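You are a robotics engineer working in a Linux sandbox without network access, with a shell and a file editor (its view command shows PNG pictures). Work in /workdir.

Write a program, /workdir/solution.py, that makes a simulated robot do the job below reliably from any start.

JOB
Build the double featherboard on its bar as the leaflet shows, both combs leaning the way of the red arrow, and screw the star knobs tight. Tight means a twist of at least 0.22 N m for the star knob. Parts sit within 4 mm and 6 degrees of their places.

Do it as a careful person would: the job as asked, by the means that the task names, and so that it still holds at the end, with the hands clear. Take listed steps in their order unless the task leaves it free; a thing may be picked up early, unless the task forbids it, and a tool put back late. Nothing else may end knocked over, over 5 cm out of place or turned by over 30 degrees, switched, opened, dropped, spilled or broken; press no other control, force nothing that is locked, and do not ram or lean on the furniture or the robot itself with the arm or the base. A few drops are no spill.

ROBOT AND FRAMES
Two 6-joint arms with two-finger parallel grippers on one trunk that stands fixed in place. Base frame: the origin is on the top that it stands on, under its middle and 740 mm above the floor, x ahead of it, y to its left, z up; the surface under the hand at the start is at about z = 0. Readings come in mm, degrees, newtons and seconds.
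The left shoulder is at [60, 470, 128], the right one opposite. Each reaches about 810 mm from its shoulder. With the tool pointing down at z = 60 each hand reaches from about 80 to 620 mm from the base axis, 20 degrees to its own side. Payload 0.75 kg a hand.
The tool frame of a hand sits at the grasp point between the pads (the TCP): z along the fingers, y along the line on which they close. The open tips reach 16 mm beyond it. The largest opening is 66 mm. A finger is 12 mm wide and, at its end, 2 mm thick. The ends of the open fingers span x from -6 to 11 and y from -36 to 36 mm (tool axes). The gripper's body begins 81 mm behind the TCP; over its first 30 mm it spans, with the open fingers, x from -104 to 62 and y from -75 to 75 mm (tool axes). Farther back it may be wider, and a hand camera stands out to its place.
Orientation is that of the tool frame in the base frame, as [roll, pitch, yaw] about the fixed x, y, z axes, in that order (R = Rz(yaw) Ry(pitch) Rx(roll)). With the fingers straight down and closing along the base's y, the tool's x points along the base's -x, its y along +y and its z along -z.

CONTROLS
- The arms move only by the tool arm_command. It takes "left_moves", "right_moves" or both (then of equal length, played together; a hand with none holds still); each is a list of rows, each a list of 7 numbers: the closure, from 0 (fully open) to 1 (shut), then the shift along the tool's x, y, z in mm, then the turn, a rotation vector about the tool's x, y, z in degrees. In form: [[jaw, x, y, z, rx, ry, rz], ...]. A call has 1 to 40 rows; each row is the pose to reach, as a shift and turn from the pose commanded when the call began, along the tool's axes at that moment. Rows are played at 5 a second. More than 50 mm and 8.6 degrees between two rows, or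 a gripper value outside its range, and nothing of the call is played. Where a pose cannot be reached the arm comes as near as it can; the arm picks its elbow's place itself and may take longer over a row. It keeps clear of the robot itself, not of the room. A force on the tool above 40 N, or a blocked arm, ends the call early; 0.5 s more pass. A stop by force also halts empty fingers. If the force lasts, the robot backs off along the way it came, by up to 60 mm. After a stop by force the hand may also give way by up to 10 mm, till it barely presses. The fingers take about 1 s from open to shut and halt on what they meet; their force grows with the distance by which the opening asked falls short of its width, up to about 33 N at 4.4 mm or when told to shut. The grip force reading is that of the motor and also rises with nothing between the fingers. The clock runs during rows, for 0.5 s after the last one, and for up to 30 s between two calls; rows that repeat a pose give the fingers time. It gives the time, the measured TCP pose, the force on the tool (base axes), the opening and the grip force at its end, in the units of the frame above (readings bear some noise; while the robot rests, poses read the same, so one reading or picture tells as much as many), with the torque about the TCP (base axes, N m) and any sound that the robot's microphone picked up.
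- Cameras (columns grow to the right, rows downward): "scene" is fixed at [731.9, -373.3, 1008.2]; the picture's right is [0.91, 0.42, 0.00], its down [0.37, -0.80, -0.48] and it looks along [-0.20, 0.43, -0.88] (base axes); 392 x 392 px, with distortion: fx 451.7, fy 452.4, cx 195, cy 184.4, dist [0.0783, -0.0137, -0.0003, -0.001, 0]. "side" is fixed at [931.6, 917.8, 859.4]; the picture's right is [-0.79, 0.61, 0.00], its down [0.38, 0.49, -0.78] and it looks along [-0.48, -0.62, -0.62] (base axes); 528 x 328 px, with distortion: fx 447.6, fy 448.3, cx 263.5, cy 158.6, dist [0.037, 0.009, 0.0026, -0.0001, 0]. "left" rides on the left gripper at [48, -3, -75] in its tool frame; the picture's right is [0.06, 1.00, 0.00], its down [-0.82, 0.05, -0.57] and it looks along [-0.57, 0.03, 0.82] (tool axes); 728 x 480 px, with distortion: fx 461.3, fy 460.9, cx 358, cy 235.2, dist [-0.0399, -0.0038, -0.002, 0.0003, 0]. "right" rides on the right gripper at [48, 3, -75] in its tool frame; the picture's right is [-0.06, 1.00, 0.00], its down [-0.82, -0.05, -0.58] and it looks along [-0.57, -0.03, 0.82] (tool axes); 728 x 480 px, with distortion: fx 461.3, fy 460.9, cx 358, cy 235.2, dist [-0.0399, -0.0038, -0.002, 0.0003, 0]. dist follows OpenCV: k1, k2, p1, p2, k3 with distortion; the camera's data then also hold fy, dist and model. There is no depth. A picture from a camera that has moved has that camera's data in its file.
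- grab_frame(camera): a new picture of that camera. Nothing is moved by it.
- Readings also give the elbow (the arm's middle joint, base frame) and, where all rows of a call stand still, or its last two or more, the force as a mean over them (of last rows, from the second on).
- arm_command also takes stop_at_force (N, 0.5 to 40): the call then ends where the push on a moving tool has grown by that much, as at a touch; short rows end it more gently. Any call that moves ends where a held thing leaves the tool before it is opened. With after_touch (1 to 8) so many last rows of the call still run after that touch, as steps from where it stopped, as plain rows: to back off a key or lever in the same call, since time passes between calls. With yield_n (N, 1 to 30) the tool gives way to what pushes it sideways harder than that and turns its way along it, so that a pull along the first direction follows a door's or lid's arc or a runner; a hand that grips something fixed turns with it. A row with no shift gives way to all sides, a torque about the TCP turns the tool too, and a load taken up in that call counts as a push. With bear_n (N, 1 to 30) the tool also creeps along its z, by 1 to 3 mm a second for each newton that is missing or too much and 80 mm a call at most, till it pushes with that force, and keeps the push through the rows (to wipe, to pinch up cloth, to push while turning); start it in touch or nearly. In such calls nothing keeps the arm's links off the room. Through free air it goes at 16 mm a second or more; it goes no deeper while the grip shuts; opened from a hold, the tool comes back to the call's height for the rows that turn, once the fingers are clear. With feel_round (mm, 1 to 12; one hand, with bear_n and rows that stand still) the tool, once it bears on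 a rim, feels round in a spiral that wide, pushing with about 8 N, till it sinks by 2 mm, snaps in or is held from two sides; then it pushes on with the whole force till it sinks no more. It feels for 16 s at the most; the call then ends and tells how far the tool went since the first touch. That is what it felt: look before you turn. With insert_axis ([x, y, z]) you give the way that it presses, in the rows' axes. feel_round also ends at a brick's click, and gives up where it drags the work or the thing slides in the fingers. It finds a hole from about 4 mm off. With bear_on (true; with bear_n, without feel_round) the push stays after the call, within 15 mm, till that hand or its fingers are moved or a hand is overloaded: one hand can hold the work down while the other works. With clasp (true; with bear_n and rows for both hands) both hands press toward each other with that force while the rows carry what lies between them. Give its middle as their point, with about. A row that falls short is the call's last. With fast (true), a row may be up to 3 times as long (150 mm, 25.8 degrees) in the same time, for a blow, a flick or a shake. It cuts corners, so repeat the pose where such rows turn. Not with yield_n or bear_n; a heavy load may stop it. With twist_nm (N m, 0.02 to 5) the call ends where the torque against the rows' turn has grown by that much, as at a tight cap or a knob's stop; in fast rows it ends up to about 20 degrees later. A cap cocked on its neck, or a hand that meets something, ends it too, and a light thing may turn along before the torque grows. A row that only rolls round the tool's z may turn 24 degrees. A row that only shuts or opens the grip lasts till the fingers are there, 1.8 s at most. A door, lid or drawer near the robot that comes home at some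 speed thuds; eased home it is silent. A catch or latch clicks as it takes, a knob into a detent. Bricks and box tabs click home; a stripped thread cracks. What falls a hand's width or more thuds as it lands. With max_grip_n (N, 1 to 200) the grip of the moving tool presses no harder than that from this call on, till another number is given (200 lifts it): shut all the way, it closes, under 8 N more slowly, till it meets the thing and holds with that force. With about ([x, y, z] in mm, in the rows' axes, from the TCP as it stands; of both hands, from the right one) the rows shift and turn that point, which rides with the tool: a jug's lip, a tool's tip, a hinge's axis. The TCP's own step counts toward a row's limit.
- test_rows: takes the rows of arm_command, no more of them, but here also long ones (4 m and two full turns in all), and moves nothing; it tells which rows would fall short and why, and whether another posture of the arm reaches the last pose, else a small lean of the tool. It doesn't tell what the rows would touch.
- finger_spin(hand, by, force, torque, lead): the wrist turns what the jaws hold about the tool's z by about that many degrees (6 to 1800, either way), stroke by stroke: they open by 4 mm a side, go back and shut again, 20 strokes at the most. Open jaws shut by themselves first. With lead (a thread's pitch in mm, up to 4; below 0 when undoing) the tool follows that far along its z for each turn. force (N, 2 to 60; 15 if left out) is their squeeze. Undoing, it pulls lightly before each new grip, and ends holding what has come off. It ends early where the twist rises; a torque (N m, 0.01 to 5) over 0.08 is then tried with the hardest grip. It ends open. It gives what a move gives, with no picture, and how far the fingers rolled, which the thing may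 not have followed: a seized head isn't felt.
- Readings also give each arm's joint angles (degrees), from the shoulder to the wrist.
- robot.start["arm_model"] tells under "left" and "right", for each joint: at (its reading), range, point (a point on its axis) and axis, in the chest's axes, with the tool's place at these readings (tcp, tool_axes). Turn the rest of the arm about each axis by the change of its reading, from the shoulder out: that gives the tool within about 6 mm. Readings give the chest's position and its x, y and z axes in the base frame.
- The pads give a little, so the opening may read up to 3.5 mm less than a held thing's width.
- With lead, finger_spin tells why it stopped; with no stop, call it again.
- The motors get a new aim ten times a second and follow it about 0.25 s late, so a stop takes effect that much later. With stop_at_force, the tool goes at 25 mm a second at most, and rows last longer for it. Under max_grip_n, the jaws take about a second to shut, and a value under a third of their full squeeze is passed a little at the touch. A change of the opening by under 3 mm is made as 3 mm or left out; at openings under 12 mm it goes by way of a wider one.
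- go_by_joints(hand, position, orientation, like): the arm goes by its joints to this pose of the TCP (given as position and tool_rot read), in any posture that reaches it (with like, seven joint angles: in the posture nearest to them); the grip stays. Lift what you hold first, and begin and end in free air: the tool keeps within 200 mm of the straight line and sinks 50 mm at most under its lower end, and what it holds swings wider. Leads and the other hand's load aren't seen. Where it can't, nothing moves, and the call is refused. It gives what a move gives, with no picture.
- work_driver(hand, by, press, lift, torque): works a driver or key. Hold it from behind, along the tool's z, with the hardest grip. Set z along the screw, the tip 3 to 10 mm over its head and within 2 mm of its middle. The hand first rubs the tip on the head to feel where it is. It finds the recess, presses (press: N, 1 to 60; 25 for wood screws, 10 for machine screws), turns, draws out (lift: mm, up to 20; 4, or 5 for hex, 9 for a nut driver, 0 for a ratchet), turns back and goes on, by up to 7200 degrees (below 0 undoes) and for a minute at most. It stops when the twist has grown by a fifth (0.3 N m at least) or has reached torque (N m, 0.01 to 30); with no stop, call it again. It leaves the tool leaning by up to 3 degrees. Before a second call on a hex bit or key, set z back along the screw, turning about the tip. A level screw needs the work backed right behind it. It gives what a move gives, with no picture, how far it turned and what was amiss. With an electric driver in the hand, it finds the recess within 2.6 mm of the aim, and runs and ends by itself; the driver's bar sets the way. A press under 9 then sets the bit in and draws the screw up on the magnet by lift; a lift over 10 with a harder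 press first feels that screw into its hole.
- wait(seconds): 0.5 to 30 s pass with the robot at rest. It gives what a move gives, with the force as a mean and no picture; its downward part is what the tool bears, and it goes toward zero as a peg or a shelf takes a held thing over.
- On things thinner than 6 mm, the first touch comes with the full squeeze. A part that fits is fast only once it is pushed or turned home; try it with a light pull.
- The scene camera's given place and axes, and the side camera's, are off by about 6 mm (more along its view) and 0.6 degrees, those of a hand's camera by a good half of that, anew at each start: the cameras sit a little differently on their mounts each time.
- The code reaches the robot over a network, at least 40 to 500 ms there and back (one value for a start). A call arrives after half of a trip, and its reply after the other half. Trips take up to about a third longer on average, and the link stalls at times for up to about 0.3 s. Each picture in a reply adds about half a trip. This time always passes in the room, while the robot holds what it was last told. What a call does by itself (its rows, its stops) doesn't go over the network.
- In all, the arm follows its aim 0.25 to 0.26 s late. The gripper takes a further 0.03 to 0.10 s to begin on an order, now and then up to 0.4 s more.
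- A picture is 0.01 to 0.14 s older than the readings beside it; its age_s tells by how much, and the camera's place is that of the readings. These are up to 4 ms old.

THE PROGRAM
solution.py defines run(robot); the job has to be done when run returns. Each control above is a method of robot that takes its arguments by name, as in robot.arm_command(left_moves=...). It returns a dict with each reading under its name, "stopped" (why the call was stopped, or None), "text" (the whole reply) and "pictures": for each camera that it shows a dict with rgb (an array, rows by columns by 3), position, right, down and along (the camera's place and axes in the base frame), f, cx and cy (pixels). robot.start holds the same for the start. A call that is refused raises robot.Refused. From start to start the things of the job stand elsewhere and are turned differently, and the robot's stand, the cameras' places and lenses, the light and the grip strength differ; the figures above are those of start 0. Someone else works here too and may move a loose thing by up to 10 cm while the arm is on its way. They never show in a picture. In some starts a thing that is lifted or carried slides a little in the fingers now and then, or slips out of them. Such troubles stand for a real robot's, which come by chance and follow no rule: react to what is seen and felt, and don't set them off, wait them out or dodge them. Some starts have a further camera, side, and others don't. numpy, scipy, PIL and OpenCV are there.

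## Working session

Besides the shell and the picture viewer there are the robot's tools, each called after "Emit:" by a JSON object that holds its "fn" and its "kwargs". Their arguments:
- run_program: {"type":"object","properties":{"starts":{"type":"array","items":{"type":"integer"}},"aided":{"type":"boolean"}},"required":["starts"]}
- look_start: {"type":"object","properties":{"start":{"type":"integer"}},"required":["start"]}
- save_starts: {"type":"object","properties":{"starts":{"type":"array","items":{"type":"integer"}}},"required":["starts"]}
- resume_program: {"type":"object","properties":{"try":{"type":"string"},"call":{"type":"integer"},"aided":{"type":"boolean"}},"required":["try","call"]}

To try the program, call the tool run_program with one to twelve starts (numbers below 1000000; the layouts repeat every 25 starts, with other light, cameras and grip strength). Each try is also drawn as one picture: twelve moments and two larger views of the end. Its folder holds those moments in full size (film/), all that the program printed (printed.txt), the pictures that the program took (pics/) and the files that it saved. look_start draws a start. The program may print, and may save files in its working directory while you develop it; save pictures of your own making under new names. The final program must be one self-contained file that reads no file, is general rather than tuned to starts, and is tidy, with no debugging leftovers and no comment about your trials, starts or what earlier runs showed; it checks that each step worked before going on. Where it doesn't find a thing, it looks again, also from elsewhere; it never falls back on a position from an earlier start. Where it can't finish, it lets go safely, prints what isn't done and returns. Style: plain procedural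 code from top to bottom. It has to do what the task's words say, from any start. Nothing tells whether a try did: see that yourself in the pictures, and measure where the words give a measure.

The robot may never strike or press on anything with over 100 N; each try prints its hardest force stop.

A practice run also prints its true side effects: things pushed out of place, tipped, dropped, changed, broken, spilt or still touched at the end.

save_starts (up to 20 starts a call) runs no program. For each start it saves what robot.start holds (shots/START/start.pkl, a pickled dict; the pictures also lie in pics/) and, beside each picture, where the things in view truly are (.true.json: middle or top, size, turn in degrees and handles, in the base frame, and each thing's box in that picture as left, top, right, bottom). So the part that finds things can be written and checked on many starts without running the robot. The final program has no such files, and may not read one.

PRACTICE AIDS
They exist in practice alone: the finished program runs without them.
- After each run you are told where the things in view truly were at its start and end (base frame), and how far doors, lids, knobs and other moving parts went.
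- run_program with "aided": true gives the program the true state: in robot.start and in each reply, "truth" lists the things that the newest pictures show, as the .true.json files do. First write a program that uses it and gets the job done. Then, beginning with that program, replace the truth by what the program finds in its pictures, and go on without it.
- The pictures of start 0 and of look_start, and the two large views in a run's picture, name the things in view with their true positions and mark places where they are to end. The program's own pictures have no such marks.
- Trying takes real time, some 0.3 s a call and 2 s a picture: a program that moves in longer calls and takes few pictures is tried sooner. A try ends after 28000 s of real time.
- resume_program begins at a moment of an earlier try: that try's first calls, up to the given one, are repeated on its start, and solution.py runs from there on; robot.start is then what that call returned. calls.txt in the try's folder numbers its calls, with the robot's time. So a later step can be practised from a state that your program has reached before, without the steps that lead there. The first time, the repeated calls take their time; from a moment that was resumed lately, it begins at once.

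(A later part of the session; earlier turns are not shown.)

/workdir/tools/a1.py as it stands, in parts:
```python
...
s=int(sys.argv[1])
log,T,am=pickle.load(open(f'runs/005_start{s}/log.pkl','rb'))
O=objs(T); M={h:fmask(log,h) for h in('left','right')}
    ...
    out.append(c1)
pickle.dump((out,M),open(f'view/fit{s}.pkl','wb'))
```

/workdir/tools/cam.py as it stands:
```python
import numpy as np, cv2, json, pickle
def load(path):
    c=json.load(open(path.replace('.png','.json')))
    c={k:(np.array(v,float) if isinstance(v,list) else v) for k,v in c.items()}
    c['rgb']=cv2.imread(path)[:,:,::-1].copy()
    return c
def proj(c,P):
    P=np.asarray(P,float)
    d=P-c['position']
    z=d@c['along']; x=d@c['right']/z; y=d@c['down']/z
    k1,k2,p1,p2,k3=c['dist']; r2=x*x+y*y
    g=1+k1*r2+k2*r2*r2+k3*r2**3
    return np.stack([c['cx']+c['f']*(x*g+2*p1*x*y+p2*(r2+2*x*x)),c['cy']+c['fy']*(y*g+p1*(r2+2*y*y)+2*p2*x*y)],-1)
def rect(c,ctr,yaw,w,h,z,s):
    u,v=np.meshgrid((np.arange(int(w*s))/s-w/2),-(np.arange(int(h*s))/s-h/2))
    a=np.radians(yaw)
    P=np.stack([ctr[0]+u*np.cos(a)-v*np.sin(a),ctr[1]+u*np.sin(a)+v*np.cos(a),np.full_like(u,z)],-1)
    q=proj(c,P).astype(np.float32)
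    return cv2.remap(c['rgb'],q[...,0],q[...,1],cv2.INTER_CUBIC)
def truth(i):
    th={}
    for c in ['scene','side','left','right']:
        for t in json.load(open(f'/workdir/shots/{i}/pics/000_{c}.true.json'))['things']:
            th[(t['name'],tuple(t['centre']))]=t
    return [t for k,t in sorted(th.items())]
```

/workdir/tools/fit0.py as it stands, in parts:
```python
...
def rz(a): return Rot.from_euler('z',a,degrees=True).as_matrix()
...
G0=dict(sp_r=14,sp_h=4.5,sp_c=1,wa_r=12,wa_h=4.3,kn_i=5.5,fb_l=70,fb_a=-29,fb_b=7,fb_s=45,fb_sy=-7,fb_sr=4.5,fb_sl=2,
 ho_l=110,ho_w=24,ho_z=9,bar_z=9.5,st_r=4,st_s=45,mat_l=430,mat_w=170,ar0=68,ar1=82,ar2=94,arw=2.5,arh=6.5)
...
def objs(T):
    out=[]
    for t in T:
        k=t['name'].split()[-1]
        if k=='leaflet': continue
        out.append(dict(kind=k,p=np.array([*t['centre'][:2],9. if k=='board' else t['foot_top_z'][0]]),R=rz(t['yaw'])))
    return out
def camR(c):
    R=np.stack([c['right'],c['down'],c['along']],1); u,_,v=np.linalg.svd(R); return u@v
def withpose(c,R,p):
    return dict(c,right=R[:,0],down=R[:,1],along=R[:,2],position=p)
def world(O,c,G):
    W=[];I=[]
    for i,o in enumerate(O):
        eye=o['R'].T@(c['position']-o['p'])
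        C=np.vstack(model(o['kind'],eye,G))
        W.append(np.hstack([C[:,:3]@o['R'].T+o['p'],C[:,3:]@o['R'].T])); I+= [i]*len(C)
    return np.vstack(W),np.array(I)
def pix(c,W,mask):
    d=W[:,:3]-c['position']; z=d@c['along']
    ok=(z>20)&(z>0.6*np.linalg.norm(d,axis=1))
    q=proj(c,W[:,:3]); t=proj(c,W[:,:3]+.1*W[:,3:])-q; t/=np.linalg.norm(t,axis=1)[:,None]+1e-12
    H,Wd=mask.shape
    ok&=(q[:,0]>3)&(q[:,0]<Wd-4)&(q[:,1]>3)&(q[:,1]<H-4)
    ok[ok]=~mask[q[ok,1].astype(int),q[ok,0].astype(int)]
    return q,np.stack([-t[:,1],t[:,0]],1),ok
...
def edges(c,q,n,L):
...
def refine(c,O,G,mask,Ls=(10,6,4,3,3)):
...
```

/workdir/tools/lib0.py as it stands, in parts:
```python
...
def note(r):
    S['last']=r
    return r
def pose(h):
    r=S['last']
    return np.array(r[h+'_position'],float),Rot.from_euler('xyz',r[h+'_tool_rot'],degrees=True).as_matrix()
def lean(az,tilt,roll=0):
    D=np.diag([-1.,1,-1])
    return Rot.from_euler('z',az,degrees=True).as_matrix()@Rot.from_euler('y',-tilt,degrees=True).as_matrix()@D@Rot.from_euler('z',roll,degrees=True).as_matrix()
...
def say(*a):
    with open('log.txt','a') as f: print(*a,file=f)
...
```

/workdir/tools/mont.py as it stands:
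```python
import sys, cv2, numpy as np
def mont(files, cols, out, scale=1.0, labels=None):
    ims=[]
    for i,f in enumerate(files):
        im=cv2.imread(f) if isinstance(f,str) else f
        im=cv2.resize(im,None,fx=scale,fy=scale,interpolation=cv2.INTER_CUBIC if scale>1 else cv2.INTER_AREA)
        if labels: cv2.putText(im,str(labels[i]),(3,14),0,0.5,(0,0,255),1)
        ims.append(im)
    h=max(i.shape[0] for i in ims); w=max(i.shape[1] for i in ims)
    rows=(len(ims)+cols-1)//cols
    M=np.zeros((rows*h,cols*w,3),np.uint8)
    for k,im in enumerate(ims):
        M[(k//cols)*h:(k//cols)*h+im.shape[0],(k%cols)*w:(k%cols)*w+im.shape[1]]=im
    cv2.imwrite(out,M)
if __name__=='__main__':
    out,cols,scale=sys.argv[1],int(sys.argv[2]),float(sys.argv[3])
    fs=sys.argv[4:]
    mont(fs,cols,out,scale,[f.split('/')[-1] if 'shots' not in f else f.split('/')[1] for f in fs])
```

View /workdir/view/a.png

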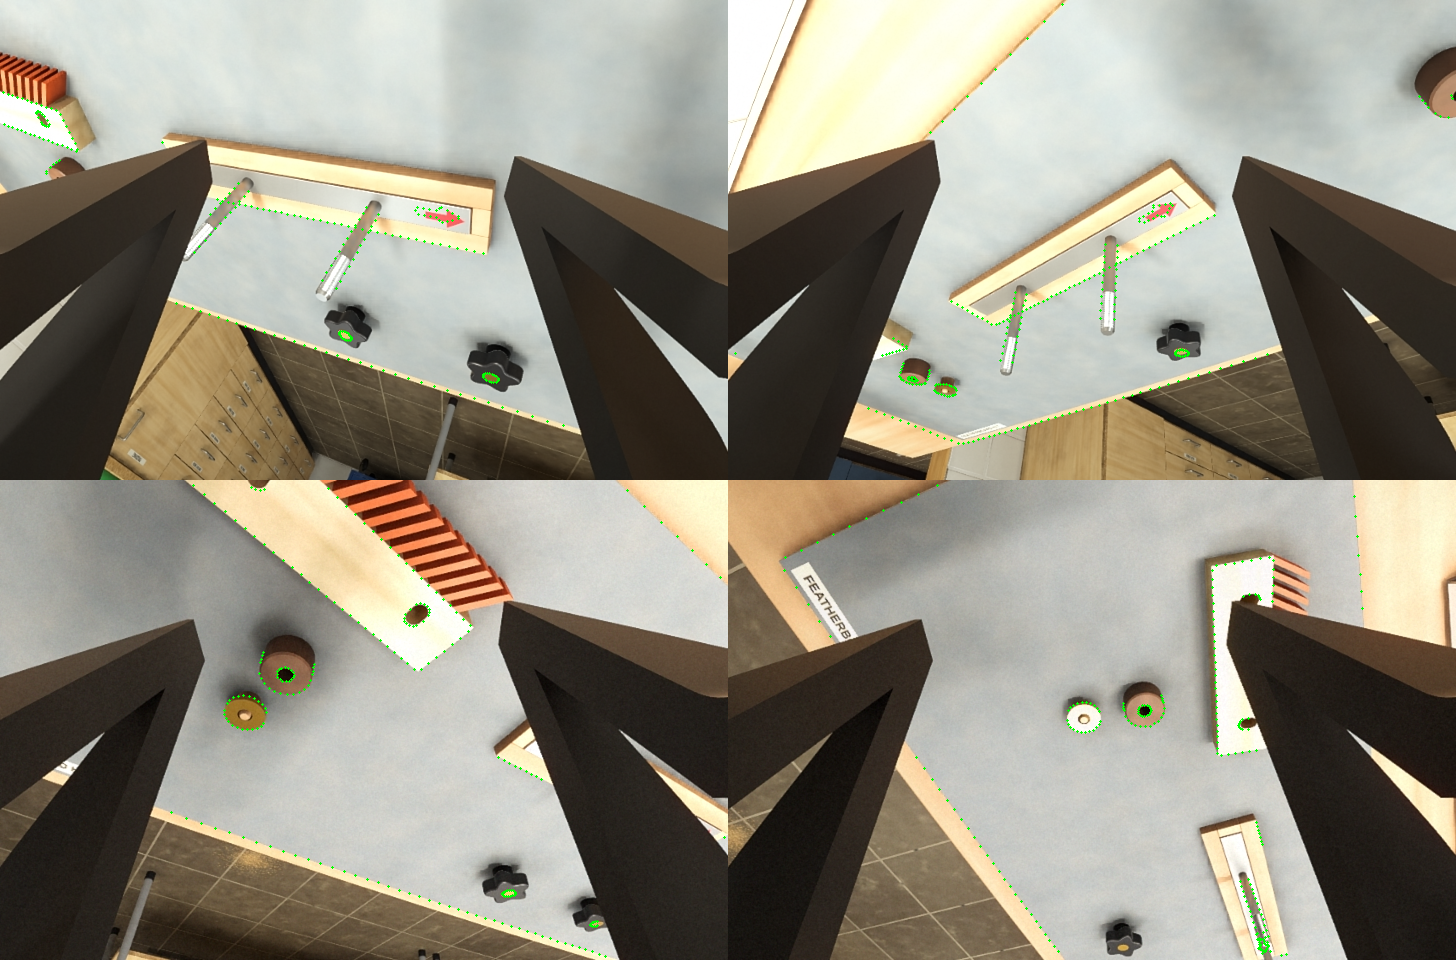

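```bash
cd /workdir; python3 - <<'E'
import sys; sys.path.insert(0,'tools')
from fit0 import *
from cam import rect
from mont import mont
log,T,am=pickle.load(open(f'runs/005_start2/log.pkl','rb')); out,M=pickle.load(open('view/fit2.pkl','rb')); O=objs(T)
def grid(im,w,h,s,st=10):
    im=im[:,:,::-1].copy()
    for x in range(-int(w/2/st)*st,int(w/2)+1,st):
        X=int((x+w/2)*s); im[::4,X%im.shape[1]]=(255,0,0); cv2.putText(im,str(x),(X,10),0,.35,(0,0,0))
    for y in range(-int(h/2/st)*st,int(h/2)+1,st):
        Y=int((h/2-y)*s); im[Y%im.shape[0],::4]=(255,0,0); cv2.putText(im,str(y),(0,Y),0,.35,(0,0,0))
    return im
ims=[]
bar=[o for o in O if o['kind']=='bar'][0]
c=refine(out[9],[o for o in O if o is not bar],G0,M['left'])
ims.append(grid(rect(c,bar['p'],90,250,70,18.5,5.5),250,70,5.5))
t=[t for t in T if t['name'].startswith('ash') and t['centre'][1]<0][0]
ims.append(grid(rect(out[30],t['centre'],t['yaw'],170,75,27,8),170,75,8))
log,T,am=pickle.load(open(f'runs/005_start1/log.pkl','rb')); out,M=pickle.load(open('view/fit1.pkl','rb')); O=objs(T)
bar=[o for o in O if o['kind']=='bar'][0]
c=refine(out[3],[o for o in O if o is not bar],G0,M['left'])
ims.append(grid(rect(c,bar['p'],90,250,70,18.5,5.5),250,70,5.5))
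w=max(i.shape[1] for i in ims)
cv2.imwrite('view/a.png',np.vstack([np.pad(i,((0,0),(0,w-i.shape[1]),(0,0))) for i in ims]))
E
```

```text
(no output)
```

View /workdir/view/a.png

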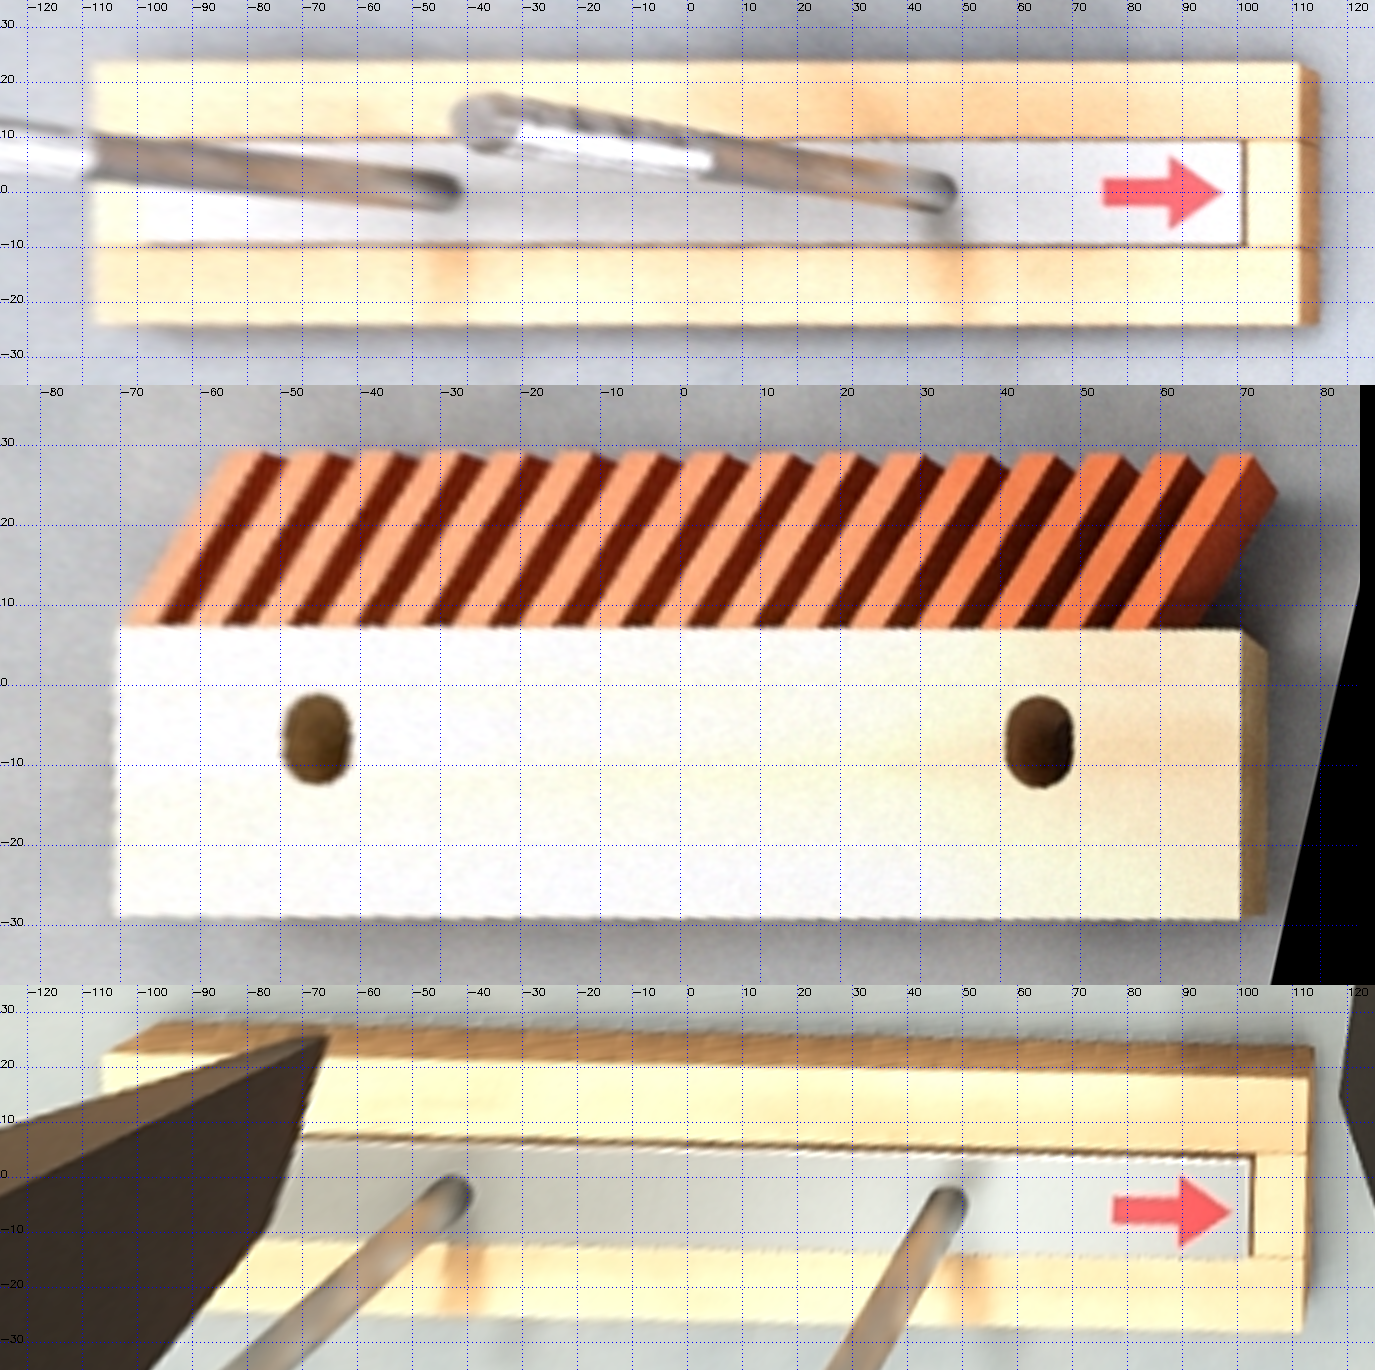

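```bash
cd /workdir; cat > tools/a2.py <<'E'
import sys; sys.path.insert(0,'tools')
from fit0 import *
import json
G=dict(G0,ar0=75,ar1=87,ar2=96,ho_l=110.4,ho_w=23.9,fb_sr=4.4,fb_sl=1.4,fb_l=70.2,ho_z=9.2)
keys=[k for k in G if k not in('sp_c','wa_h','mat_l','mat_w','fb_a')]
D={}
for s in (0,1,2):
    log,T,am=pickle.load(open(f'runs/005_start{s}/log.pkl','rb')); out,M=pickle.load(open(f'view/fit{s}.pkl','rb'))
    D[s]=[log,objs(T),out,M,objs(T)]
def nearest(W2,I2,W,I):
    return W2[:,:3]
for it in range(5):
    K=len(keys); H=np.eye(K+90)*0; b=np.zeros(K+90)
    for s,(log,O,out,M,O0) in D.items():
        for k,(h,r,c) in enumerate(log):
            c1=out[k]
            if c1 is None: continue
            c1=out[k]=refine(c1,O,G,M[h],(10,6,4,3) if it==0 else (4,3))
            if c1 is None or c1['inl']<.5: continue
            idx,Q,N,I=c1['meas']; W,II=world(O,c1,G)
            q,n,ok=pix(c1,W,M[h]); idx=np.where(ok)[0]; off,g=edges(c1,q[idx],n[idx],3); idx=idx[g]; N=n[idx]; Q=q[idx]+off[g,None]*N; I=II[idx]
            res=lambda c,X:np.sum((proj(c,X)-Q)*N,1)
            X=W[idx,:3]; r0=res(c1,X); w=1/np.sqrt(1+(r0/.5)**2)
            Jc=np.stack([(res(withpose(c1,camR(c1)@Rot.from_rotvec(e[:3],degrees=True).as_matrix(),c1['position']+e[3:]),X)-r0)/1e-3 for e in np.eye(6)*1e-3],1)
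            J=np.zeros((len(X),K+90))
            for j,key in enumerate(keys):
                for e in (1e-4,-1e-4):
                    W2,_=world(O,c1,dict(G,**{key:G[key]+e}))
                    if len(W2)==len(W): J[:,j]=(res(c1,W2[idx,:3])-r0)/e; break
            for i,o in enumerate(O):
                m=I==i
                for a,dX in enumerate([np.array([1.,0,0]),np.array([0,1.,0]),np.cross([0,0,np.pi/180],X-o['p'])]):
                    J[m,K+s*30+i*3+a]=((res(c1,X+1e-3*dX)-r0)/1e-3)[m]
            Jc*=w[:,None]; J*=w[:,None]; r0*=w
            Pj=np.linalg.solve(Jc.T@Jc+1e-4*np.eye(6),Jc.T)
            J-=Jc@(Pj@J); r0-=Jc@(Pj@r0)
            H+=J.T@J; b+=J.T@r0
        for i,o in enumerate(O):
            j=K+s*30+i*3; wt=1e4 if o['kind']=='board' else 3
            H[j:j+3,j:j+3]+=wt*np.eye(3); b[j:j+2]+=wt*(o['p']-O0[i]['p'])[:2]
    dx=-np.linalg.solve(H+1*np.eye(len(H)),b)
    for j,key in enumerate(keys): G[key]+=dx[j]
    for s,(log,O,out,M,O0) in D.items():
        for i,o in enumerate(O):
            d=dx[K+s*30+i*3:][:3]; o['p']=o['p']+[d[0],d[1],0]; o['R']=rz(d[2])@o['R']
print({k:round(float(v),2) for k,v in G.items()})
for s,(log,O,out,M,O0) in D.items():
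    print([np.round(o['p']-o0['p'],1)[:2].tolist() for o,o0 in zip(O,O0)])
    for k in range(len(out)):
        if out[k] is not None:
            out[k]=refine(out[k],O,G,M[log[k][0]],(4,3))
            if out[k]: out[k].pop('sm',0)
    print([round(c['inl'],2) if c else 0 for c in out].__repr__().replace('np.float64',''))
    pickle.dump((out,M,O,G),open(f'view/fitb{s}.pkl','wb'))
E
python3 tools/a2.py
```

```text
{'sp_r': 13.97, 'sp_h': 4.16, 'sp_c': 1.0, 'wa_r': 11.79, 'wa_h': 4.3, 'kn_i': 5.55, 'fb_l': 70.29, 'fb_a': -29.0, 'fb_b': 7.42, 'fb_s': 45.1, 'fb_sy': -6.78, 'fb_sr': 4.16, 'fb_sl': 1.47, 'ho_l': 110.42, 'ho_w': 23.96, 'ho_z': 8.14, 'bar_z': 9.72, 'st_r': 3.7, 'st_s': 45.03, 'mat_l': 430.0, 'mat_w': 170.0, 'ar0': 75.31, 'ar1': 87.26, 'ar2': 96.75, 'arw': 2.47, 'arh': 6.87}
[[-0.5, -0.7], [-0.5, 0.8], [0.0, -0.4], [0.5, -0.0], [0.1, 0.1], [0.2, 0.2], [-0.5, -1.2], [1.7, -1.0], [0.1, -0.2], [-0.0, 0.0]]
[(0.93), (0.97), (0.92), (0.97), (0.96), (0.74), (0.95), (0.92), (0.92), (0.95), (0.96), (0.97), (0.95), (0.94), (0.95), (0.91), (0.93), (0.88), (0.98), (0.95), (0.95), (0.94), (0.94), (0.91), (0.87), (0.94), (0.88), (0.97), (0.79), (0.88), (0.96), (0.73), (0.95), (0.84), (0.95), (0.96), (0.95), (0.94), (1.0), (0.81), (0.72), (0.99), (0.94), (0.96)]
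[[0.2, -0.7], [-0.0, 0.7], [0.0, -0.1], [0.3, -0.0], [0.0, 0.4], [0.3, 0.4], [0.5, -1.0], [-0.6, 1.1], [-0.0, 0.1], [-0.0, -0.0]]
[(0.95), (0.92), (0.94), (0.8), (0.67), (0.92), (0.77), (0.95), (0.94), (0.96), (0.97), (0.98), (0.95), (0.94), (0.95), (0.96), (0.94), (0.94), (0.92), (0.95), (0.93), (0.95), (0.95), (0.98), (0.68), (0.6), (0.95), (0.79), (0.98), (0.69), (0.97), (0.92), (0.78), (0.92), (0.98), (0.97), (0.96), (0.95), (0.94), (0.94), (0.94), (0.89), (0.91), (0.96)]
[[0.2, 0.4], [-0.1, -0.2], [0.2, 0.1], [0.4, 0.2], [0.1, 0.1], [0.3, 0.1], [-0.3, 0.4], [-0.2, 1.1], [0.0, 0.6], [-0.0, -0.0]]
[(0.72), (0.99), (0.78), (0.98), (0.92), (0.81), (0.74), (0.63), (0.6), (0.98), (0.95), (0.97), (0.91), (0.94), (0.92), (0.29), (0.95), (0.95), (0.98), (0.96), (0.71), (0.96), (0.96), (0.98), (0.94), (0.64), (0.95), (0.92), (0.99), (0.98), (0.97), (0.95), (0.94), (0.96), (0.94), (0.93), (0.94), (0.95), (0.97), (0.86), (0.96), (0.94), (0.92), (0.94)]
```

```bash
cd /workdir; cat > tools/a3.py <<'E'
import sys; sys.path.insert(0,'tools')
from fit0 import *
np.set_printoptions(precision=2,suppress=True,linewidth=200)
J6=[0,1,3,4,5,6]
def fk(am,q):
    R=np.eye(3); t=np.zeros(3); ax=[]; pt=[]
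    for j,a in zip(J6,q):
        w=np.array(am['axis'][j]); w=w/np.linalg.norm(w); p=np.array(am['point'][j])+[0,0,128]
        ax.append(R@w); pt.append(R@p+t)
        Q=Rot.from_rotvec(w*(a-am['at'][j]),degrees=True).as_matrix()
        t=R@(p-Q@p)+t; R=R@Q
    return R@np.array(am['tool_axes']).T,R@(np.array(am['tcp'])+[0,0,128])+t,np.array(ax),np.array(pt)
def data():
  for s in (0,1,2):
    log,T,AM=pickle.load(open(f'runs/005_start{s}/log.pkl','rb')); out,M,O,G=pickle.load(open(f'view/fitb{s}.pkl','rb'))
    for hh in('left','right'):
        rows=[];prev=None
        for (h,r,c),c1 in zip(log,out):
            if h!=hh: continue
            q=np.array(r[h+'_joint angles'])[J6]; dq=np.sign(q-prev) if prev is not None else q*0; prev=q
            if c1 is None or c1['inl']<.85: continue
            Rt=Rot.from_euler('xyz',r[h+'_tool_rot'],degrees=True).as_matrix(); pt=np.array(r[h+'_position'])
            Rf,pf,ax,P=fk(AM[h],q)
            e=np.r_[Rot.from_matrix(camR(c).T@camR(c1)).as_rotvec(degrees=True),c1['position']-c['position']]
            rows.append(dict(q=q,dq=dq,Rt=Rt,pt=pt,pf=pf,ax=ax,P=P,e=e,c=c,cov=c1['cov'],F=np.array(r[h+'_wrist_force']),c1=c1))
        yield s,hh,rows
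if __name__=='__main__':
  for s,h,rows in data():
    print(s,h,len(rows),'fk err',np.abs([r['pf']-r['pt'] for r in rows]).max(0),'mount',np.mean([r['Rt'].T@(r['c']['position']-r['pt']) for r in rows],0),np.std([r['Rt'].T@(r['c']['position']-r['pt']) for r in rows],0))
    for mode in ('mount','joints','+sag','+dir','+base'):
        A=[];B=[];Wt=[]
        for r in rows:
            Rc=camR(r['c']); pc=r['c']['position']
            Jj=np.vstack([Rc.T@r['ax'].T,np.cross(r['ax'],pc-r['P']).T*np.pi/180])
            Jm=np.block([[np.eye(3),np.zeros((3,3))],[np.zeros((3,3)),r['Rt']]])
            cols=[Jm]
            if mode!='mount': cols.append(Jj)
            ms=[((r['P'][1]+r['P'][2])/2,.8,1),((r['P'][2]+r['P'][4])/2,.7,2),(r['pt']-110*r['Rt'][:,2],.7,5)]
            tq=np.array([sum(m*np.cross(x-r['P'][j],[0,0,-9.8e-3])@r['ax'][j] for x,m,l in ms if l>=j) for j in range(6)])
            if mode in('+sag','+dir','+base'): cols.append((Jj*tq)[:,1:5])
            if mode=='+dir': cols.append(Jj*r['dq'])
            if mode=='+base': cols.append(np.vstack([np.c_[Rc.T,np.zeros((3,3))],np.c_[np.cross(np.eye(3),pc-r['P'][1]).T*np.pi/180,np.eye(3)]]))
            L=np.linalg.cholesky(np.linalg.inv(r['cov']+np.diag([.03]*3+[.1]*3)**2)).T
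            A.append(np.hstack(cols)); B.append(r['e']); Wt.append(L)
        AA=np.vstack([w@a for w,a in zip(Wt,A)]); BB=np.hstack([w@b for w,b in zip(Wt,B)])
        x=np.linalg.solve(AA.T@AA+.05*np.eye(AA.shape[1]),AA.T@BB)
        R=np.array([b-a@x for a,b in zip(A,B)])
        print('  ',mode,'chi',round(np.std(BB-AA@x),2),'res',R.std(0),'x',x if mode in('+sag','+dir') else '')
E
python3 tools/a3.py
```

```text
0 left 21 fk err [0.55 0.42 0.63] mount [ 48.51  -2.53 -75.23] [0.24 0.31 0.22]
   mount chi 14.39 res [1.17 0.65 0.48 1.72 1.71 1.15] x 
   joints chi 2.7 res [0.09 0.09 0.09 0.75 0.79 0.76] x 
   +sag chi 2.01 res [0.1  0.07 0.08 0.6  0.77 0.41] x [ 0.3  -0.44  0.94 -0.51  1.53 -4.41  0.92 -1.31  1.72 -1.31 -2.47  3.25  0.09 -0.16  0.57 -0.62]
   +dir chi 1.91 res [0.1  0.07 0.08 0.61 0.73 0.4 ] x [ 0.29 -1.4   2.3  -0.65  2.85 -4.34  0.9  -1.3   1.42 -1.31 -2.45  4.9   0.08 -0.06  0.6  -0.74  0.03  0.02  0.02  0.02 -0.    0.04]
   +base chi 0.6 res [0.04 0.07 0.03 0.21 0.25 0.22] x 
0 right 17 fk err [0.4  0.52 0.6 ] mount [ 47.04   2.88 -74.96] [0.25 0.55 0.26]
   mount chi 5.23 res [0.21 0.31 0.21 0.42 0.9  0.64] x 
   joints chi 1.23 res [0.11 0.14 0.06 0.36 0.87 0.56] x 
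   +sag chi 1.1 res [0.11 0.11 0.05 0.37 0.87 0.55] x [ 0.    0.57 -1.24  1.02 -2.63  1.1  -0.09  0.05  0.29 -0.15  0.92 -1.49  0.03 -0.22  0.3   1.03]
   +dir chi 0.99 res [0.1  0.1  0.05 0.4  0.85 0.49] x [ 0.   -0.22 -0.    1.01 -1.33  0.93 -0.08  0.06  0.37 -0.22  0.88 -2.95  0.02 -0.24 -0.    0.77 -0.01 -0.03 -0.05 -0.01 -0.   -0.01]
   +base chi 0.89 res [0.09 0.1  0.05 0.38 0.8  0.47] x 
1 left 19 fk err [0.56 0.39 0.58] mount [ 48.36  -2.15 -75.49] [0.49 0.37 0.23]
   mount chi 25.87 res [2.39 1.4  0.83 2.7  2.6  2.15] x 
   joints chi 2.47 res [0.17 0.08 0.07 0.79 0.51 1.03] x 
   +sag chi 2.34 res [0.16 0.08 0.07 0.8  0.56 0.89] x [-0.31 -0.03 -0.18  2.17  0.64 -0.9  -1.51  0.66 -0.45  3.68  1.16 -2.39 -0.05 -0.   -0.11 -0.48]
   +dir chi 2.27 res [0.15 0.08 0.06 0.77 0.53 0.8 ] x [-0.28 -0.38  0.35  2.1   1.11 -0.82 -1.53  0.66 -0.6   3.71  1.17 -1.79 -0.06  0.04 -0.29 -0.46 -0.    0.04  0.03 -0.01 -0.    0.02]
   +base chi 0.7 res [0.06 0.05 0.03 0.24 0.31 0.43] x 
1 right 17 fk err [0.43 0.58 0.49] mount [ 46.81   2.77 -75.19] [0.33 1.05 0.28]
   mount chi 8.39 res [0.84 0.32 0.29 0.48 0.44 0.79] x 
   joints chi 0.94 res [0.07 0.07 0.05 0.25 0.43 0.33] x 
   +sag chi 0.82 res [0.06 0.07 0.05 0.26 0.43 0.29] x [ 0.11 -0.87  0.79 -1.85  3.63 -1.18  0.46 -0.24 -0.05 -1.22  0.1  -0.19  0.03  0.05  0.13  0.19]
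   +dir chi 0.78 res [0.07 0.07 0.05 0.26 0.41 0.31] x [ 0.11 -0.89  0.8  -1.77  3.67 -1.25  0.46 -0.24 -0.06 -1.22  0.09 -0.21  0.03  0.05  0.12  0.2  -0.01 -0.01 -0.01  0.    0.    0.01]
   +base chi 0.55 res [0.05 0.06 0.04 0.16 0.41 0.25] x 
2 left 14 fk err [0.44 0.33 0.74] mount [ 48.01  -3.51 -75.22] [0.57 0.22 0.2 ]
   mount chi 15.96 res [1.46 0.86 0.43 1.46 1.07 1.18] x 
   joints chi 1.84 res [0.07 0.1  0.09 0.51 0.56 0.7 ] x 
   +sag chi 1.63 res [0.07 0.09 0.08 0.45 0.57 0.5 ] x [-0.64  2.21 -3.15  4.05 -5.26 -4.51 -1.43  0.74 -0.83  2.51  1.23 -2.6  -0.05  0.06 -0.2   0.73]
   +dir chi 1.57 res [0.07 0.09 0.08 0.43 0.56 0.54] x [-0.65  2.38 -3.41  4.16 -5.5  -4.42 -1.42  0.58 -0.48  2.5   1.24 -2.92 -0.02 -0.06 -0.26  0.89 -0.   -0.04 -0.02 -0.02 -0.01 -0.02]
   +base chi 0.68 res [0.05 0.04 0.05 0.28 0.25 0.25] x 
2 right 21 fk err [0.43 0.63 0.49] mount [ 48.45   3.55 -75.07] [0.58 0.39 0.19]
   mount chi 9.25 res [0.45 0.63 0.44 1.17 1.57 1.03] x 
   joints chi 2.26 res [0.24 0.07 0.09 0.73 0.54 1.13] x 
   +sag chi 2.01 res [0.24 0.08 0.09 0.73 0.58 0.97] x [ 0.11  4.11 -5.98 -1.58 -4.99 -2.07 -0.31  1.02 -1.29 -0.13  1.24  3.47 -0.06  0.15 -0.54  0.29]
   +dir chi 1.98 res [0.24 0.08 0.09 0.71 0.6  1.02] x [ 0.1   3.82 -5.55 -1.55 -4.57 -1.89 -0.3   0.92 -1.13 -0.13  1.27  2.96 -0.04  0.08 -0.55  0.38 -0.01 -0.01  0.01 -0.    0.01 -0.02]
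   +base chi 1.48 res [0.22 0.06 0.07 0.58 0.44 0.91] x 
```

```bash
cd /workdir; cat > tools/a4.py <<'E'
import sys; sys.path.insert(0,'tools')
from a3 import *
def rv(v): return Rot.from_rotvec(v,degrees=True).as_matrix()
for s,h,rows in data():
    AM=pickle.load(open(f'runs/005_start{s}/log.pkl','rb'))[2][h]
    for r in rows:
        ms=[((r['P'][1]+r['P'][2])/2,.8,1),((r['P'][2]+r['P'][4])/2,.7,2),(r['pt']-110*r['Rt'][:,2],.7,5)]
        r['tq']=np.array([sum(m*np.cross(x-r['P'][j],[0,0,-9.8e-3])@r['ax'][j] for x,m,l in ms if l>=j) for j in range(6)])
        r['L']=np.linalg.cholesky(np.linalg.inv(r['cov']+np.diag([.03]*3+[.1]*3)**2)).T
        r['f0']=fk(AM,r['q'])
    def err(x,r):
        R1,p1,_,_=fk(AM,r['q']+x[:6]+x[6:12]*r['tq']+x[24:30]*(r['q']-[30,25,65,0,85,0])/50); R0,p0,_,_=r['f0']
        Rc=R1@R0.T@camR(r['c'])@rv(x[12:15]); pc=p1+R1@(R0.T@(r['c']['position']-p0)+x[15:18])
        b=r['P'][1]; pc=rv(x[21:24])@(pc-b)+b+x[18:21]; Rc=rv(x[21:24])@Rc
        return np.r_[Rot.from_matrix(Rc.T@camR(r['c1'])).as_rotvec(degrees=True),r['c1']['position']-pc]
    print(s,h)
    for name,sag,brot,sc in (('off+t',0,0,0),('+sag',.3,0,0),('+sag+rot',.3,1,0),('+sag+scale',.3,0,1)):
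        sg=np.r_[[3]*6,[sag]*6,[.35]*3,[2.5]*3,[20]*3,[brot]*3,[sc]*6]+1e-4
        f=lambda x:np.r_[np.hstack([r['L']@err(x*sg,r) for r in rows])*2,x]
        so=least_squares(f,np.zeros(30),loss='soft_l1',max_nfev=15); x=so.x*sg
        E=np.array([err(x,r) for r in rows])
        print('  ',name,round(so.cost,1),np.median(np.abs(E),0),'off',x[:6],'sag',x[7:11],'m',x[12:18],'t',x[18:21], x[21:24] if brot else '',x[24:] if sc else '')
E
python3 tools/a4.py
```

```text
0 left
   off+t 250.9 [0.06 0.06 0.04 0.34 0.36 0.24] off [ 0.42  0.01  0.25 -1.51 -2.21  1.75] sag [0. 0. 0. 0.] m [ 0.07  0.11  0.02 -0.02  1.08 -0.5 ] t [-5.46 -2.3   4.47]  
   +sag 176.9 [0.05 0.06 0.03 0.26 0.23 0.23] off [ 0.35  0.16  0.17 -1.43 -2.36  1.66] sag [-0.01  0.04  0.03  0.03] m [ 0.13  0.14  0.04 -0.33  1.71 -1.2 ] t [-6.5  -2.54  4.63]  
   +sag+rot 99.9 [0.02 0.06 0.02 0.15 0.2  0.17] off [ 0.19  0.3   0.15 -1.33 -2.06  1.49] sag [-0.02 -0.07  0.05 -0.17] m [ 0.25  0.1  -0.   -1.    2.46 -6.94] t [-7.64 -3.1  -3.21] [ 0.02 -0.22 -0.02] 
   +sag+scale 281.9 [0.08 0.07 0.03 0.31 0.38 0.22] off [ 0.36 -0.33 -0.13 -1.49 -1.62  1.71] sag [0.03 0.   0.   0.  ] m [ 0.05  0.1   0.03  0.03  0.72 -0.14] t [-4.59 -2.81  1.43]  [ 0.15  0.11  0.1  -0.07 -0.14  0.04]
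0 right
   off+t 138.6 [0.11 0.14 0.04 0.6  0.36 0.32] off [ 0.    0.23 -0.43 -0.2   0.96 -2.73] sag [ 0. -0. -0. -0.] m [ 0.07 -0.13 -0.11  0.97 -1.1   0.21] t [ 0.81 -0.88 -0.91]  
   +sag 148.0 [0.04 0.13 0.05 0.52 0.47 0.31] off [ 0.11 -0.27 -0.04 -0.23  0.78 -2.62] sag [ 0.05 -0.01 -0.   -0.01] m [ 0.06 -0.09 -0.09  0.74 -0.89  0.2 ] t [ 2.02 -1.36 -0.84]  
   +sag+rot 108.0 [0.03 0.07 0.04 0.24 0.36 0.23] off [ 0.04 -0.12 -0.12  0.04  0.98 -2.69] sag [ 0.01 -0.02 -0.   -0.01] m [ 0.09 -0.13 -0.1   0.98 -1.36  0.31] t [ 2.12 -1.02 -2.54] [-0.2  -0.24  0.  ] 
   +sag+scale 100.2 [0.04 0.07 0.04 0.2  0.38 0.17] off [-0.02 -0.34 -0.02 -0.2   0.89 -2.74] sag [0.02 0.03 0.01 0.05] m [ 0.06 -0.16 -0.13  1.04 -1.43  0.26] t [ 1.81  0.48 -2.18]  [ 0.1  -0.04 -0.22 -0.08 -0.23 -0.01]
1 left
   off+t 251.5 [0.09 0.05 0.04 0.18 0.29 0.46] off [-1.06 -0.11 -0.19  3.78  1.27 -1.74] sag [-0. -0. -0. -0.] m [ 0.02 -0.04  0.    1.3  -0.23  0.06] t [ 3.17  4.05 -0.82]  
   +sag 245.1 [0.07 0.05 0.03 0.22 0.28 0.44] off [-1.06  0.07 -0.3   3.79  1.32 -1.73] sag [-0.01 -0.01 -0.01 -0.01] m [-0.   -0.03  0.01  1.38 -0.28  0.  ] t [ 2.91  4.17 -0.86]  
   +sag+rot 71.5 [0.04 0.04 0.03 0.15 0.19 0.16] off [-0.91  0.07 -0.32  3.43  1.37 -1.67] sag [-0.01 -0.02  0.   -0.  ] m [ 0.01  0.03  0.06  1.62 -0.48 -0.32] t [ 2.76  3.24 -1.41] [-0.48  0.15  0.1 ] 
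   +sag+scale 232.8 [0.1  0.04 0.03 0.21 0.2  0.45] off [-1.06 -0.   -0.3   3.74  1.36 -1.73] sag [-0.01 -0.02 -0.   -0.01] m [ 0.01 -0.05 -0.    1.6  -0.34 -0.08] t [ 3.08  4.13 -1.33]  [ 0.01  0.01  0.08  0.01  0.07 -0.02]
1 right
   off+t 121.4 [0.06 0.08 0.04 0.24 0.27 0.25] off [ 0.35  0.14  0.12 -1.3  -0.06  0.86] sag [0. 0. 0. 0.] m [ 0.02 -0.08 -0.08 -1.69  1.79 -0.44] t [-1.46  0.92  2.08]  
   +sag 191.0 [0.05 0.18 0.04 0.66 0.47 0.19] off [ 0.29 -0.04  0.08 -1.3   0.07  0.76] sag [0.02 0.01 0.   0.01] m [-0.02 -0.02 -0.02 -1.15  1.07 -0.19] t [-1.12  2.2   1.7 ]  
   +sag+rot 51.1 [0.04 0.03 0.02 0.16 0.24 0.2 ] off [ 0.36  0.19  0.02 -1.11  0.05  0.93] sag [ 0.   -0.01  0.01  0.03] m [ 0.15 -0.16 -0.15 -2.12  2.55 -1.93] t [-0.85 -0.53 -0.37] [-0.06 -0.2   0.04] 
   +sag+scale 117.8 [0.05 0.06 0.02 0.19 0.28 0.25] off [ 0.31  0.02  0.1  -1.3   0.06  0.82] sag [-0.01  0.02  0.    0.01] m [ 0.01 -0.08 -0.08 -1.6   1.79 -0.3 ] t [-1.17  1.57  1.2 ]  [ 0.03 -0.01 -0.12 -0.06 -0.18 -0.01]
2 left
   off+t 414.5 [0.22 0.08 0.13 0.73 1.81 0.28] off [-1.21 -0.08  0.02  2.6   0.65  1.42] sag [ 0.  0. -0.  0.] m [-0.04 -0.04 -0.04  0.45 -0.4  -0.13] t [-0.72  1.31  4.58]  
   +sag 172.0 [0.09 0.03 0.06 0.34 0.74 0.33] off [-0.86 -0.57  0.27  2.53  0.92  1.78] sag [ 0.03  0.02 -0.    0.04] m [-0.36 -0.1  -0.07  3.26 -1.63 -0.84] t [4.61 2.74 2.32]  
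   +sag+rot 341.7 [0.21 0.07 0.13 0.71 2.   0.23] off [-1.01 -0.35 -0.06  2.45  0.82  1.53] sag [ 0.05  0.01 -0.    0.01] m [-0.08 -0.05 -0.05  0.85 -0.72 -0.18] t [0.23 1.56 3.48] [-0.2  -0.02  0.11] 
   +sag+scale 414.0 [0.18 0.12 0.09 0.54 2.25 0.2 ] off [-1.2  -0.2  -0.01  2.59  0.73  1.4 ] sag [ 0.01  0.   -0.    0.  ] m [-0.02 -0.02 -0.03  0.16 -0.19 -0.09] t [-0.91  1.39  3.65]  [-0.01  0.04 -0.06  0.02 -0.04 -0.06]
2 right
   off+t 144.7 [0.05 0.04 0.02 0.17 0.19 0.23] off [ 0.02  0.12 -0.02 -0.23  1.05 -3.38] sag [0. 0. 0. 0.] m [-0.02  0.02 -0.07 -1.05  1.14 -0.29] t [4.13 0.16 1.48]  
   +sag 209.1 [0.05 0.04 0.03 0.25 0.18 0.22] off [-0.08  0.05 -0.14 -0.28  1.2  -3.48] sag [ 0.01 -0.    0.    0.  ] m [-0.04  0.07 -0.03 -1.01  1.26 -0.13] t [3.6  0.74 0.79]  
   +sag+rot 131.0 [0.04 0.04 0.02 0.15 0.21 0.17] off [-0.01  0.24 -0.07 -0.14  1.07 -3.42] sag [-0.01 -0.01  0.01  0.  ] m [-0.04  0.03 -0.06 -1.04  1.25 -0.36] t [ 4.11 -0.17  1.56] [-0.11 -0.04 -0.  ] 
   +sag+scale 183.0 [0.04 0.05 0.04 0.19 0.28 0.24] off [-0.08  0.07 -0.05 -0.23  1.16 -3.48] sag [-0. -0.  0.  0.] m [-0.04  0.06 -0.04 -0.99  1.18 -0.16] t [3.96 0.74 0.88]  [ 0.05  0.02 -0.01 -0.07  0.04  0.01]
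```

```bash
cd /workdir
cat tools/lib0.py > solution.py; cat >> solution.py <<'E'
def run(robot):
    note(robot.start)
    log=[]
    h='left'
    P,R=pose(h)
    def go(p1,R1,hold=1):
        nonlocal P,R
        p1=np.array(p1,float)
        d=R.T@(p1-P); w=Rot.from_matrix(R.T@R1).as_rotvec(degrees=True)
        n=int(max(1,np.ceil(np.linalg.norm(d)/35),np.ceil(np.linalg.norm(w)/7)))
        rows=[[0.,*map(float,d*k/n),*map(float,w*k/n)] for k in list(range(1,n+1))+[n]*hold]
        r=note(robot.arm_command(left_moves=rows)); P,R=p1,R1
        log.append((P,R,{k:v for k,v in r.items() if k not in('pictures','truth')}))
    go([380,330,260],lean(-20,0))
    p0=np.array([480,60,140.]); R0=lean(-44,25)
    go(p0,R0)
    for k in range(3): go(p0,R0)
    for d in ([0,0,1],[.7,.7,0],[.7,-.7,0]):
        for s in list(range(0,13,1))+list(range(12,-13,-1))+list(range(-12,1,1)): go(p0+np.array(d)*s,R0)
    for ax in range(3):
        for s in list(range(0,9,1))+list(range(8,-9,-1))+list(range(-8,1,1)): go(p0,R0@Rot.from_rotvec(np.eye(3)[ax]*s*.3,degrees=True).as_matrix())
    pickle.dump((log,robot.start['arm_model']),open('log.pkl','wb'))
E
```

```text
(no output)
```

Emit:
{"fn": "run_program", "kwargs": {"starts": [1,2]}}

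```text
start 1: the program ran to its end; ended at 302 s after 263 calls; force stops 0; side effects: none; picture: runs/007_start1/film.png
truly, at the start (base frame, mm): ash featherboard middle [456.0, -215.0, 18.0], turned 79.0 degrees; ash featherboard middle [419.0, 342.0, 18.0], turned -114.0 degrees; walnut spacer middle [537.0, -209.0, 18.0], turned 75.0 degrees; thick brass washer middle [580.0, -215.0, 21.0], turned 90.0 degrees; walnut spacer middle [523.0, 286.0, 18.0], turned -174.0 degrees; thick brass washer middle [580.0, 305.0, 21.0], turned 90.0 degrees; star knob middle [640.0, 53.0, 20.0], turned 93.0 degrees; star knob middle [639.0, 167.0, 20.0], turned -44.0 degrees; featherboard leaflet middle [209.0, -16.0, 133.0], turned 95.0 degrees; mitre slot bar middle [505.0, 45.0, 49.0], turned 90.0 degrees; featherboard kit board middle [550.0, 45.0, 12.0], turned 90.0 degrees
truly, at the end (base frame, mm): ash featherboard middle [456.0, -215.0, 18.0], turned 79.0 degrees; ash featherboard middle [419.0, 342.0, 18.0], turned -114.0 degrees; walnut spacer middle [537.0, -209.0, 18.0], turned 75.0 degrees; thick brass washer middle [580.0, -215.0, 21.0], turned 90.0 degrees; walnut spacer middle [523.0, 286.0, 18.0], turned -174.0 degrees; thick brass washer middle [580.0, 305.0, 21.0], turned 90.0 degrees; star knob middle [640.0, 53.0, 20.0], turned 93.0 degrees; star knob middle [639.0, 167.0, 20.0], turned -44.0 degrees; mitre slot bar middle [505.0, 45.0, 49.0], turned 90.0 degrees; featherboard kit board middle [550.0, 45.0, 12.0], turned 90.0 degrees; featherboard leaflet middle [209.0, -16.0, 133.0], turned 95.0 degrees

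start 2: the program ran to its end; ended at 255 s after 263 calls; force stops 0; side effects: none; picture: runs/007_start2/film.png
truly, at the start (base frame, mm): ash featherboard middle [448.0, -197.0, 18.0], turned -111.0 degrees; ash featherboard middle [361.0, 404.0, 18.0], turned 37.0 degrees; walnut spacer middle [545.0, -86.0, 18.0], turned 10.0 degrees; thick brass washer middle [530.0, -165.0, 21.0], turned 90.0 degrees; walnut spacer middle [481.0, 343.0, 18.0], turned -97.0 degrees; thick brass washer middle [530.0, 355.0, 21.0], turned 90.0 degrees; star knob middle [635.0, -9.0, 20.0], turned -15.0 degrees; star knob middle [590.0, 401.0, 20.0], turned -49.0 degrees; featherboard leaflet middle [174.0, 70.0, 133.0], turned 92.0 degrees; mitre slot bar middle [455.0, 95.0, 49.0], turned 90.0 degrees; featherboard kit board middle [500.0, 95.0, 12.0], turned 90.0 degrees
truly, at the end (base frame, mm): ash featherboard middle [448.0, -197.0, 18.0], turned -111.0 degrees; ash featherboard middle [361.0, 404.0, 18.0], turned 37.0 degrees; walnut spacer middle [545.0, -86.0, 18.0], turned 10.0 degrees; thick brass washer middle [530.0, -165.0, 21.0], turned 90.0 degrees; walnut spacer middle [481.0, 343.0, 18.0], turned -97.0 degrees; thick brass washer middle [530.0, 355.0, 21.0], turned 90.0 degrees; star knob middle [635.0, -9.0, 20.0], turned -15.0 degrees; star knob middle [590.0, 401.0, 20.0], turned -49.0 degrees; mitre slot bar middle [455.0, 95.0, 49.0], turned 90.0 degrees; featherboard kit board middle [500.0, 95.0, 12.0], turned 90.0 degrees; featherboard leaflet middle [174.0, 70.0, 133.0], turned 92.0 degrees
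```

```bash
cd /workdir; python3 -c "import matplotlib; print(matplotlib.__version__)"; cat > tools/plot.py <<'E'
import numpy as np, cv2
COL=[(255,0,0),(0,150,0),(0,0,255),(200,0,200),(0,160,200),(0,0,0)]
def plot(panels,out,w=1400,h=190):
    im=np.full((h*len(panels),w,3),255,np.uint8)
    for i,(name,Y) in enumerate(panels):
        Y=np.array(Y,float); Y=Y.reshape(len(Y),-1); lo,hi=np.nanmin(Y),np.nanmax(Y); hi+=1e-6
        y=lambda v:i*h+h-8-(v-lo)/(hi-lo)*(h-16)
        for v in np.linspace(lo,hi,5):
            cv2.line(im,(50,int(y(v))),(w,int(y(v))),(220,220,220)); cv2.putText(im,f'{v:.2f}',(0,int(y(v))+4),0,.38,(0,0,0))
        for k in range(Y.shape[1]):
            cv2.polylines(im,[np.c_[50+np.arange(len(Y))*(w-55)/len(Y),y(Y[:,k])].astype(np.int32)],False,COL[k%6],1,cv2.LINE_AA)
        cv2.putText(im,name,(60,i*h+20),0,.5,(0,0,0))
    cv2.imwrite(out,im)
E
python3 - <<'E'
import sys; sys.path.insert(0,'tools')
from a3 import *
from plot import plot
def ik(am,p,R,q):
    for i in range(8):
        Rf,pf,ax,P=fk(am,q)
        J=np.vstack([ax.T,np.cross(ax,pf-P).T*np.pi/180])
        q=q+np.linalg.solve(J,np.r_[Rot.from_matrix(R@Rf.T).as_rotvec(degrees=True),p-pf])
    return q
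pan=[]
for s in (1,2):
    log,AM=pickle.load(open(f'runs/007_start{s}/log.pkl','rb'))
    E=[];Pm=[];F=[]
    for P,R,r in log[1:]:
        q=np.array(r['left_joint angles'])[J6]
        qm=ik(AM['left'],np.array(r['left_position']),Rot.from_euler('xyz',r['left_tool_rot'],degrees=True).as_matrix(),q)
        E.append(ik(AM['left'],P,R,q)-qm); Pm.append(np.array(r['left_position'])-log[1][0]); F.append(r['left_wrist_force'])
    E=np.array(E)
    pan+=[('e1-3',E[:,:3]),('e4-6',E[:,3:]),('pos',Pm),('F',F)]
plot(pan,'view/a.png')
E
```

```text
Traceback (most recent call last):
  File "<string>", line 1, in <module>
    import matplotlib; print(matplotlib.__version__)
    ^^^^^^^^^^^^^^^^^
ModuleNotFoundError: No module named 'matplotlib'
```

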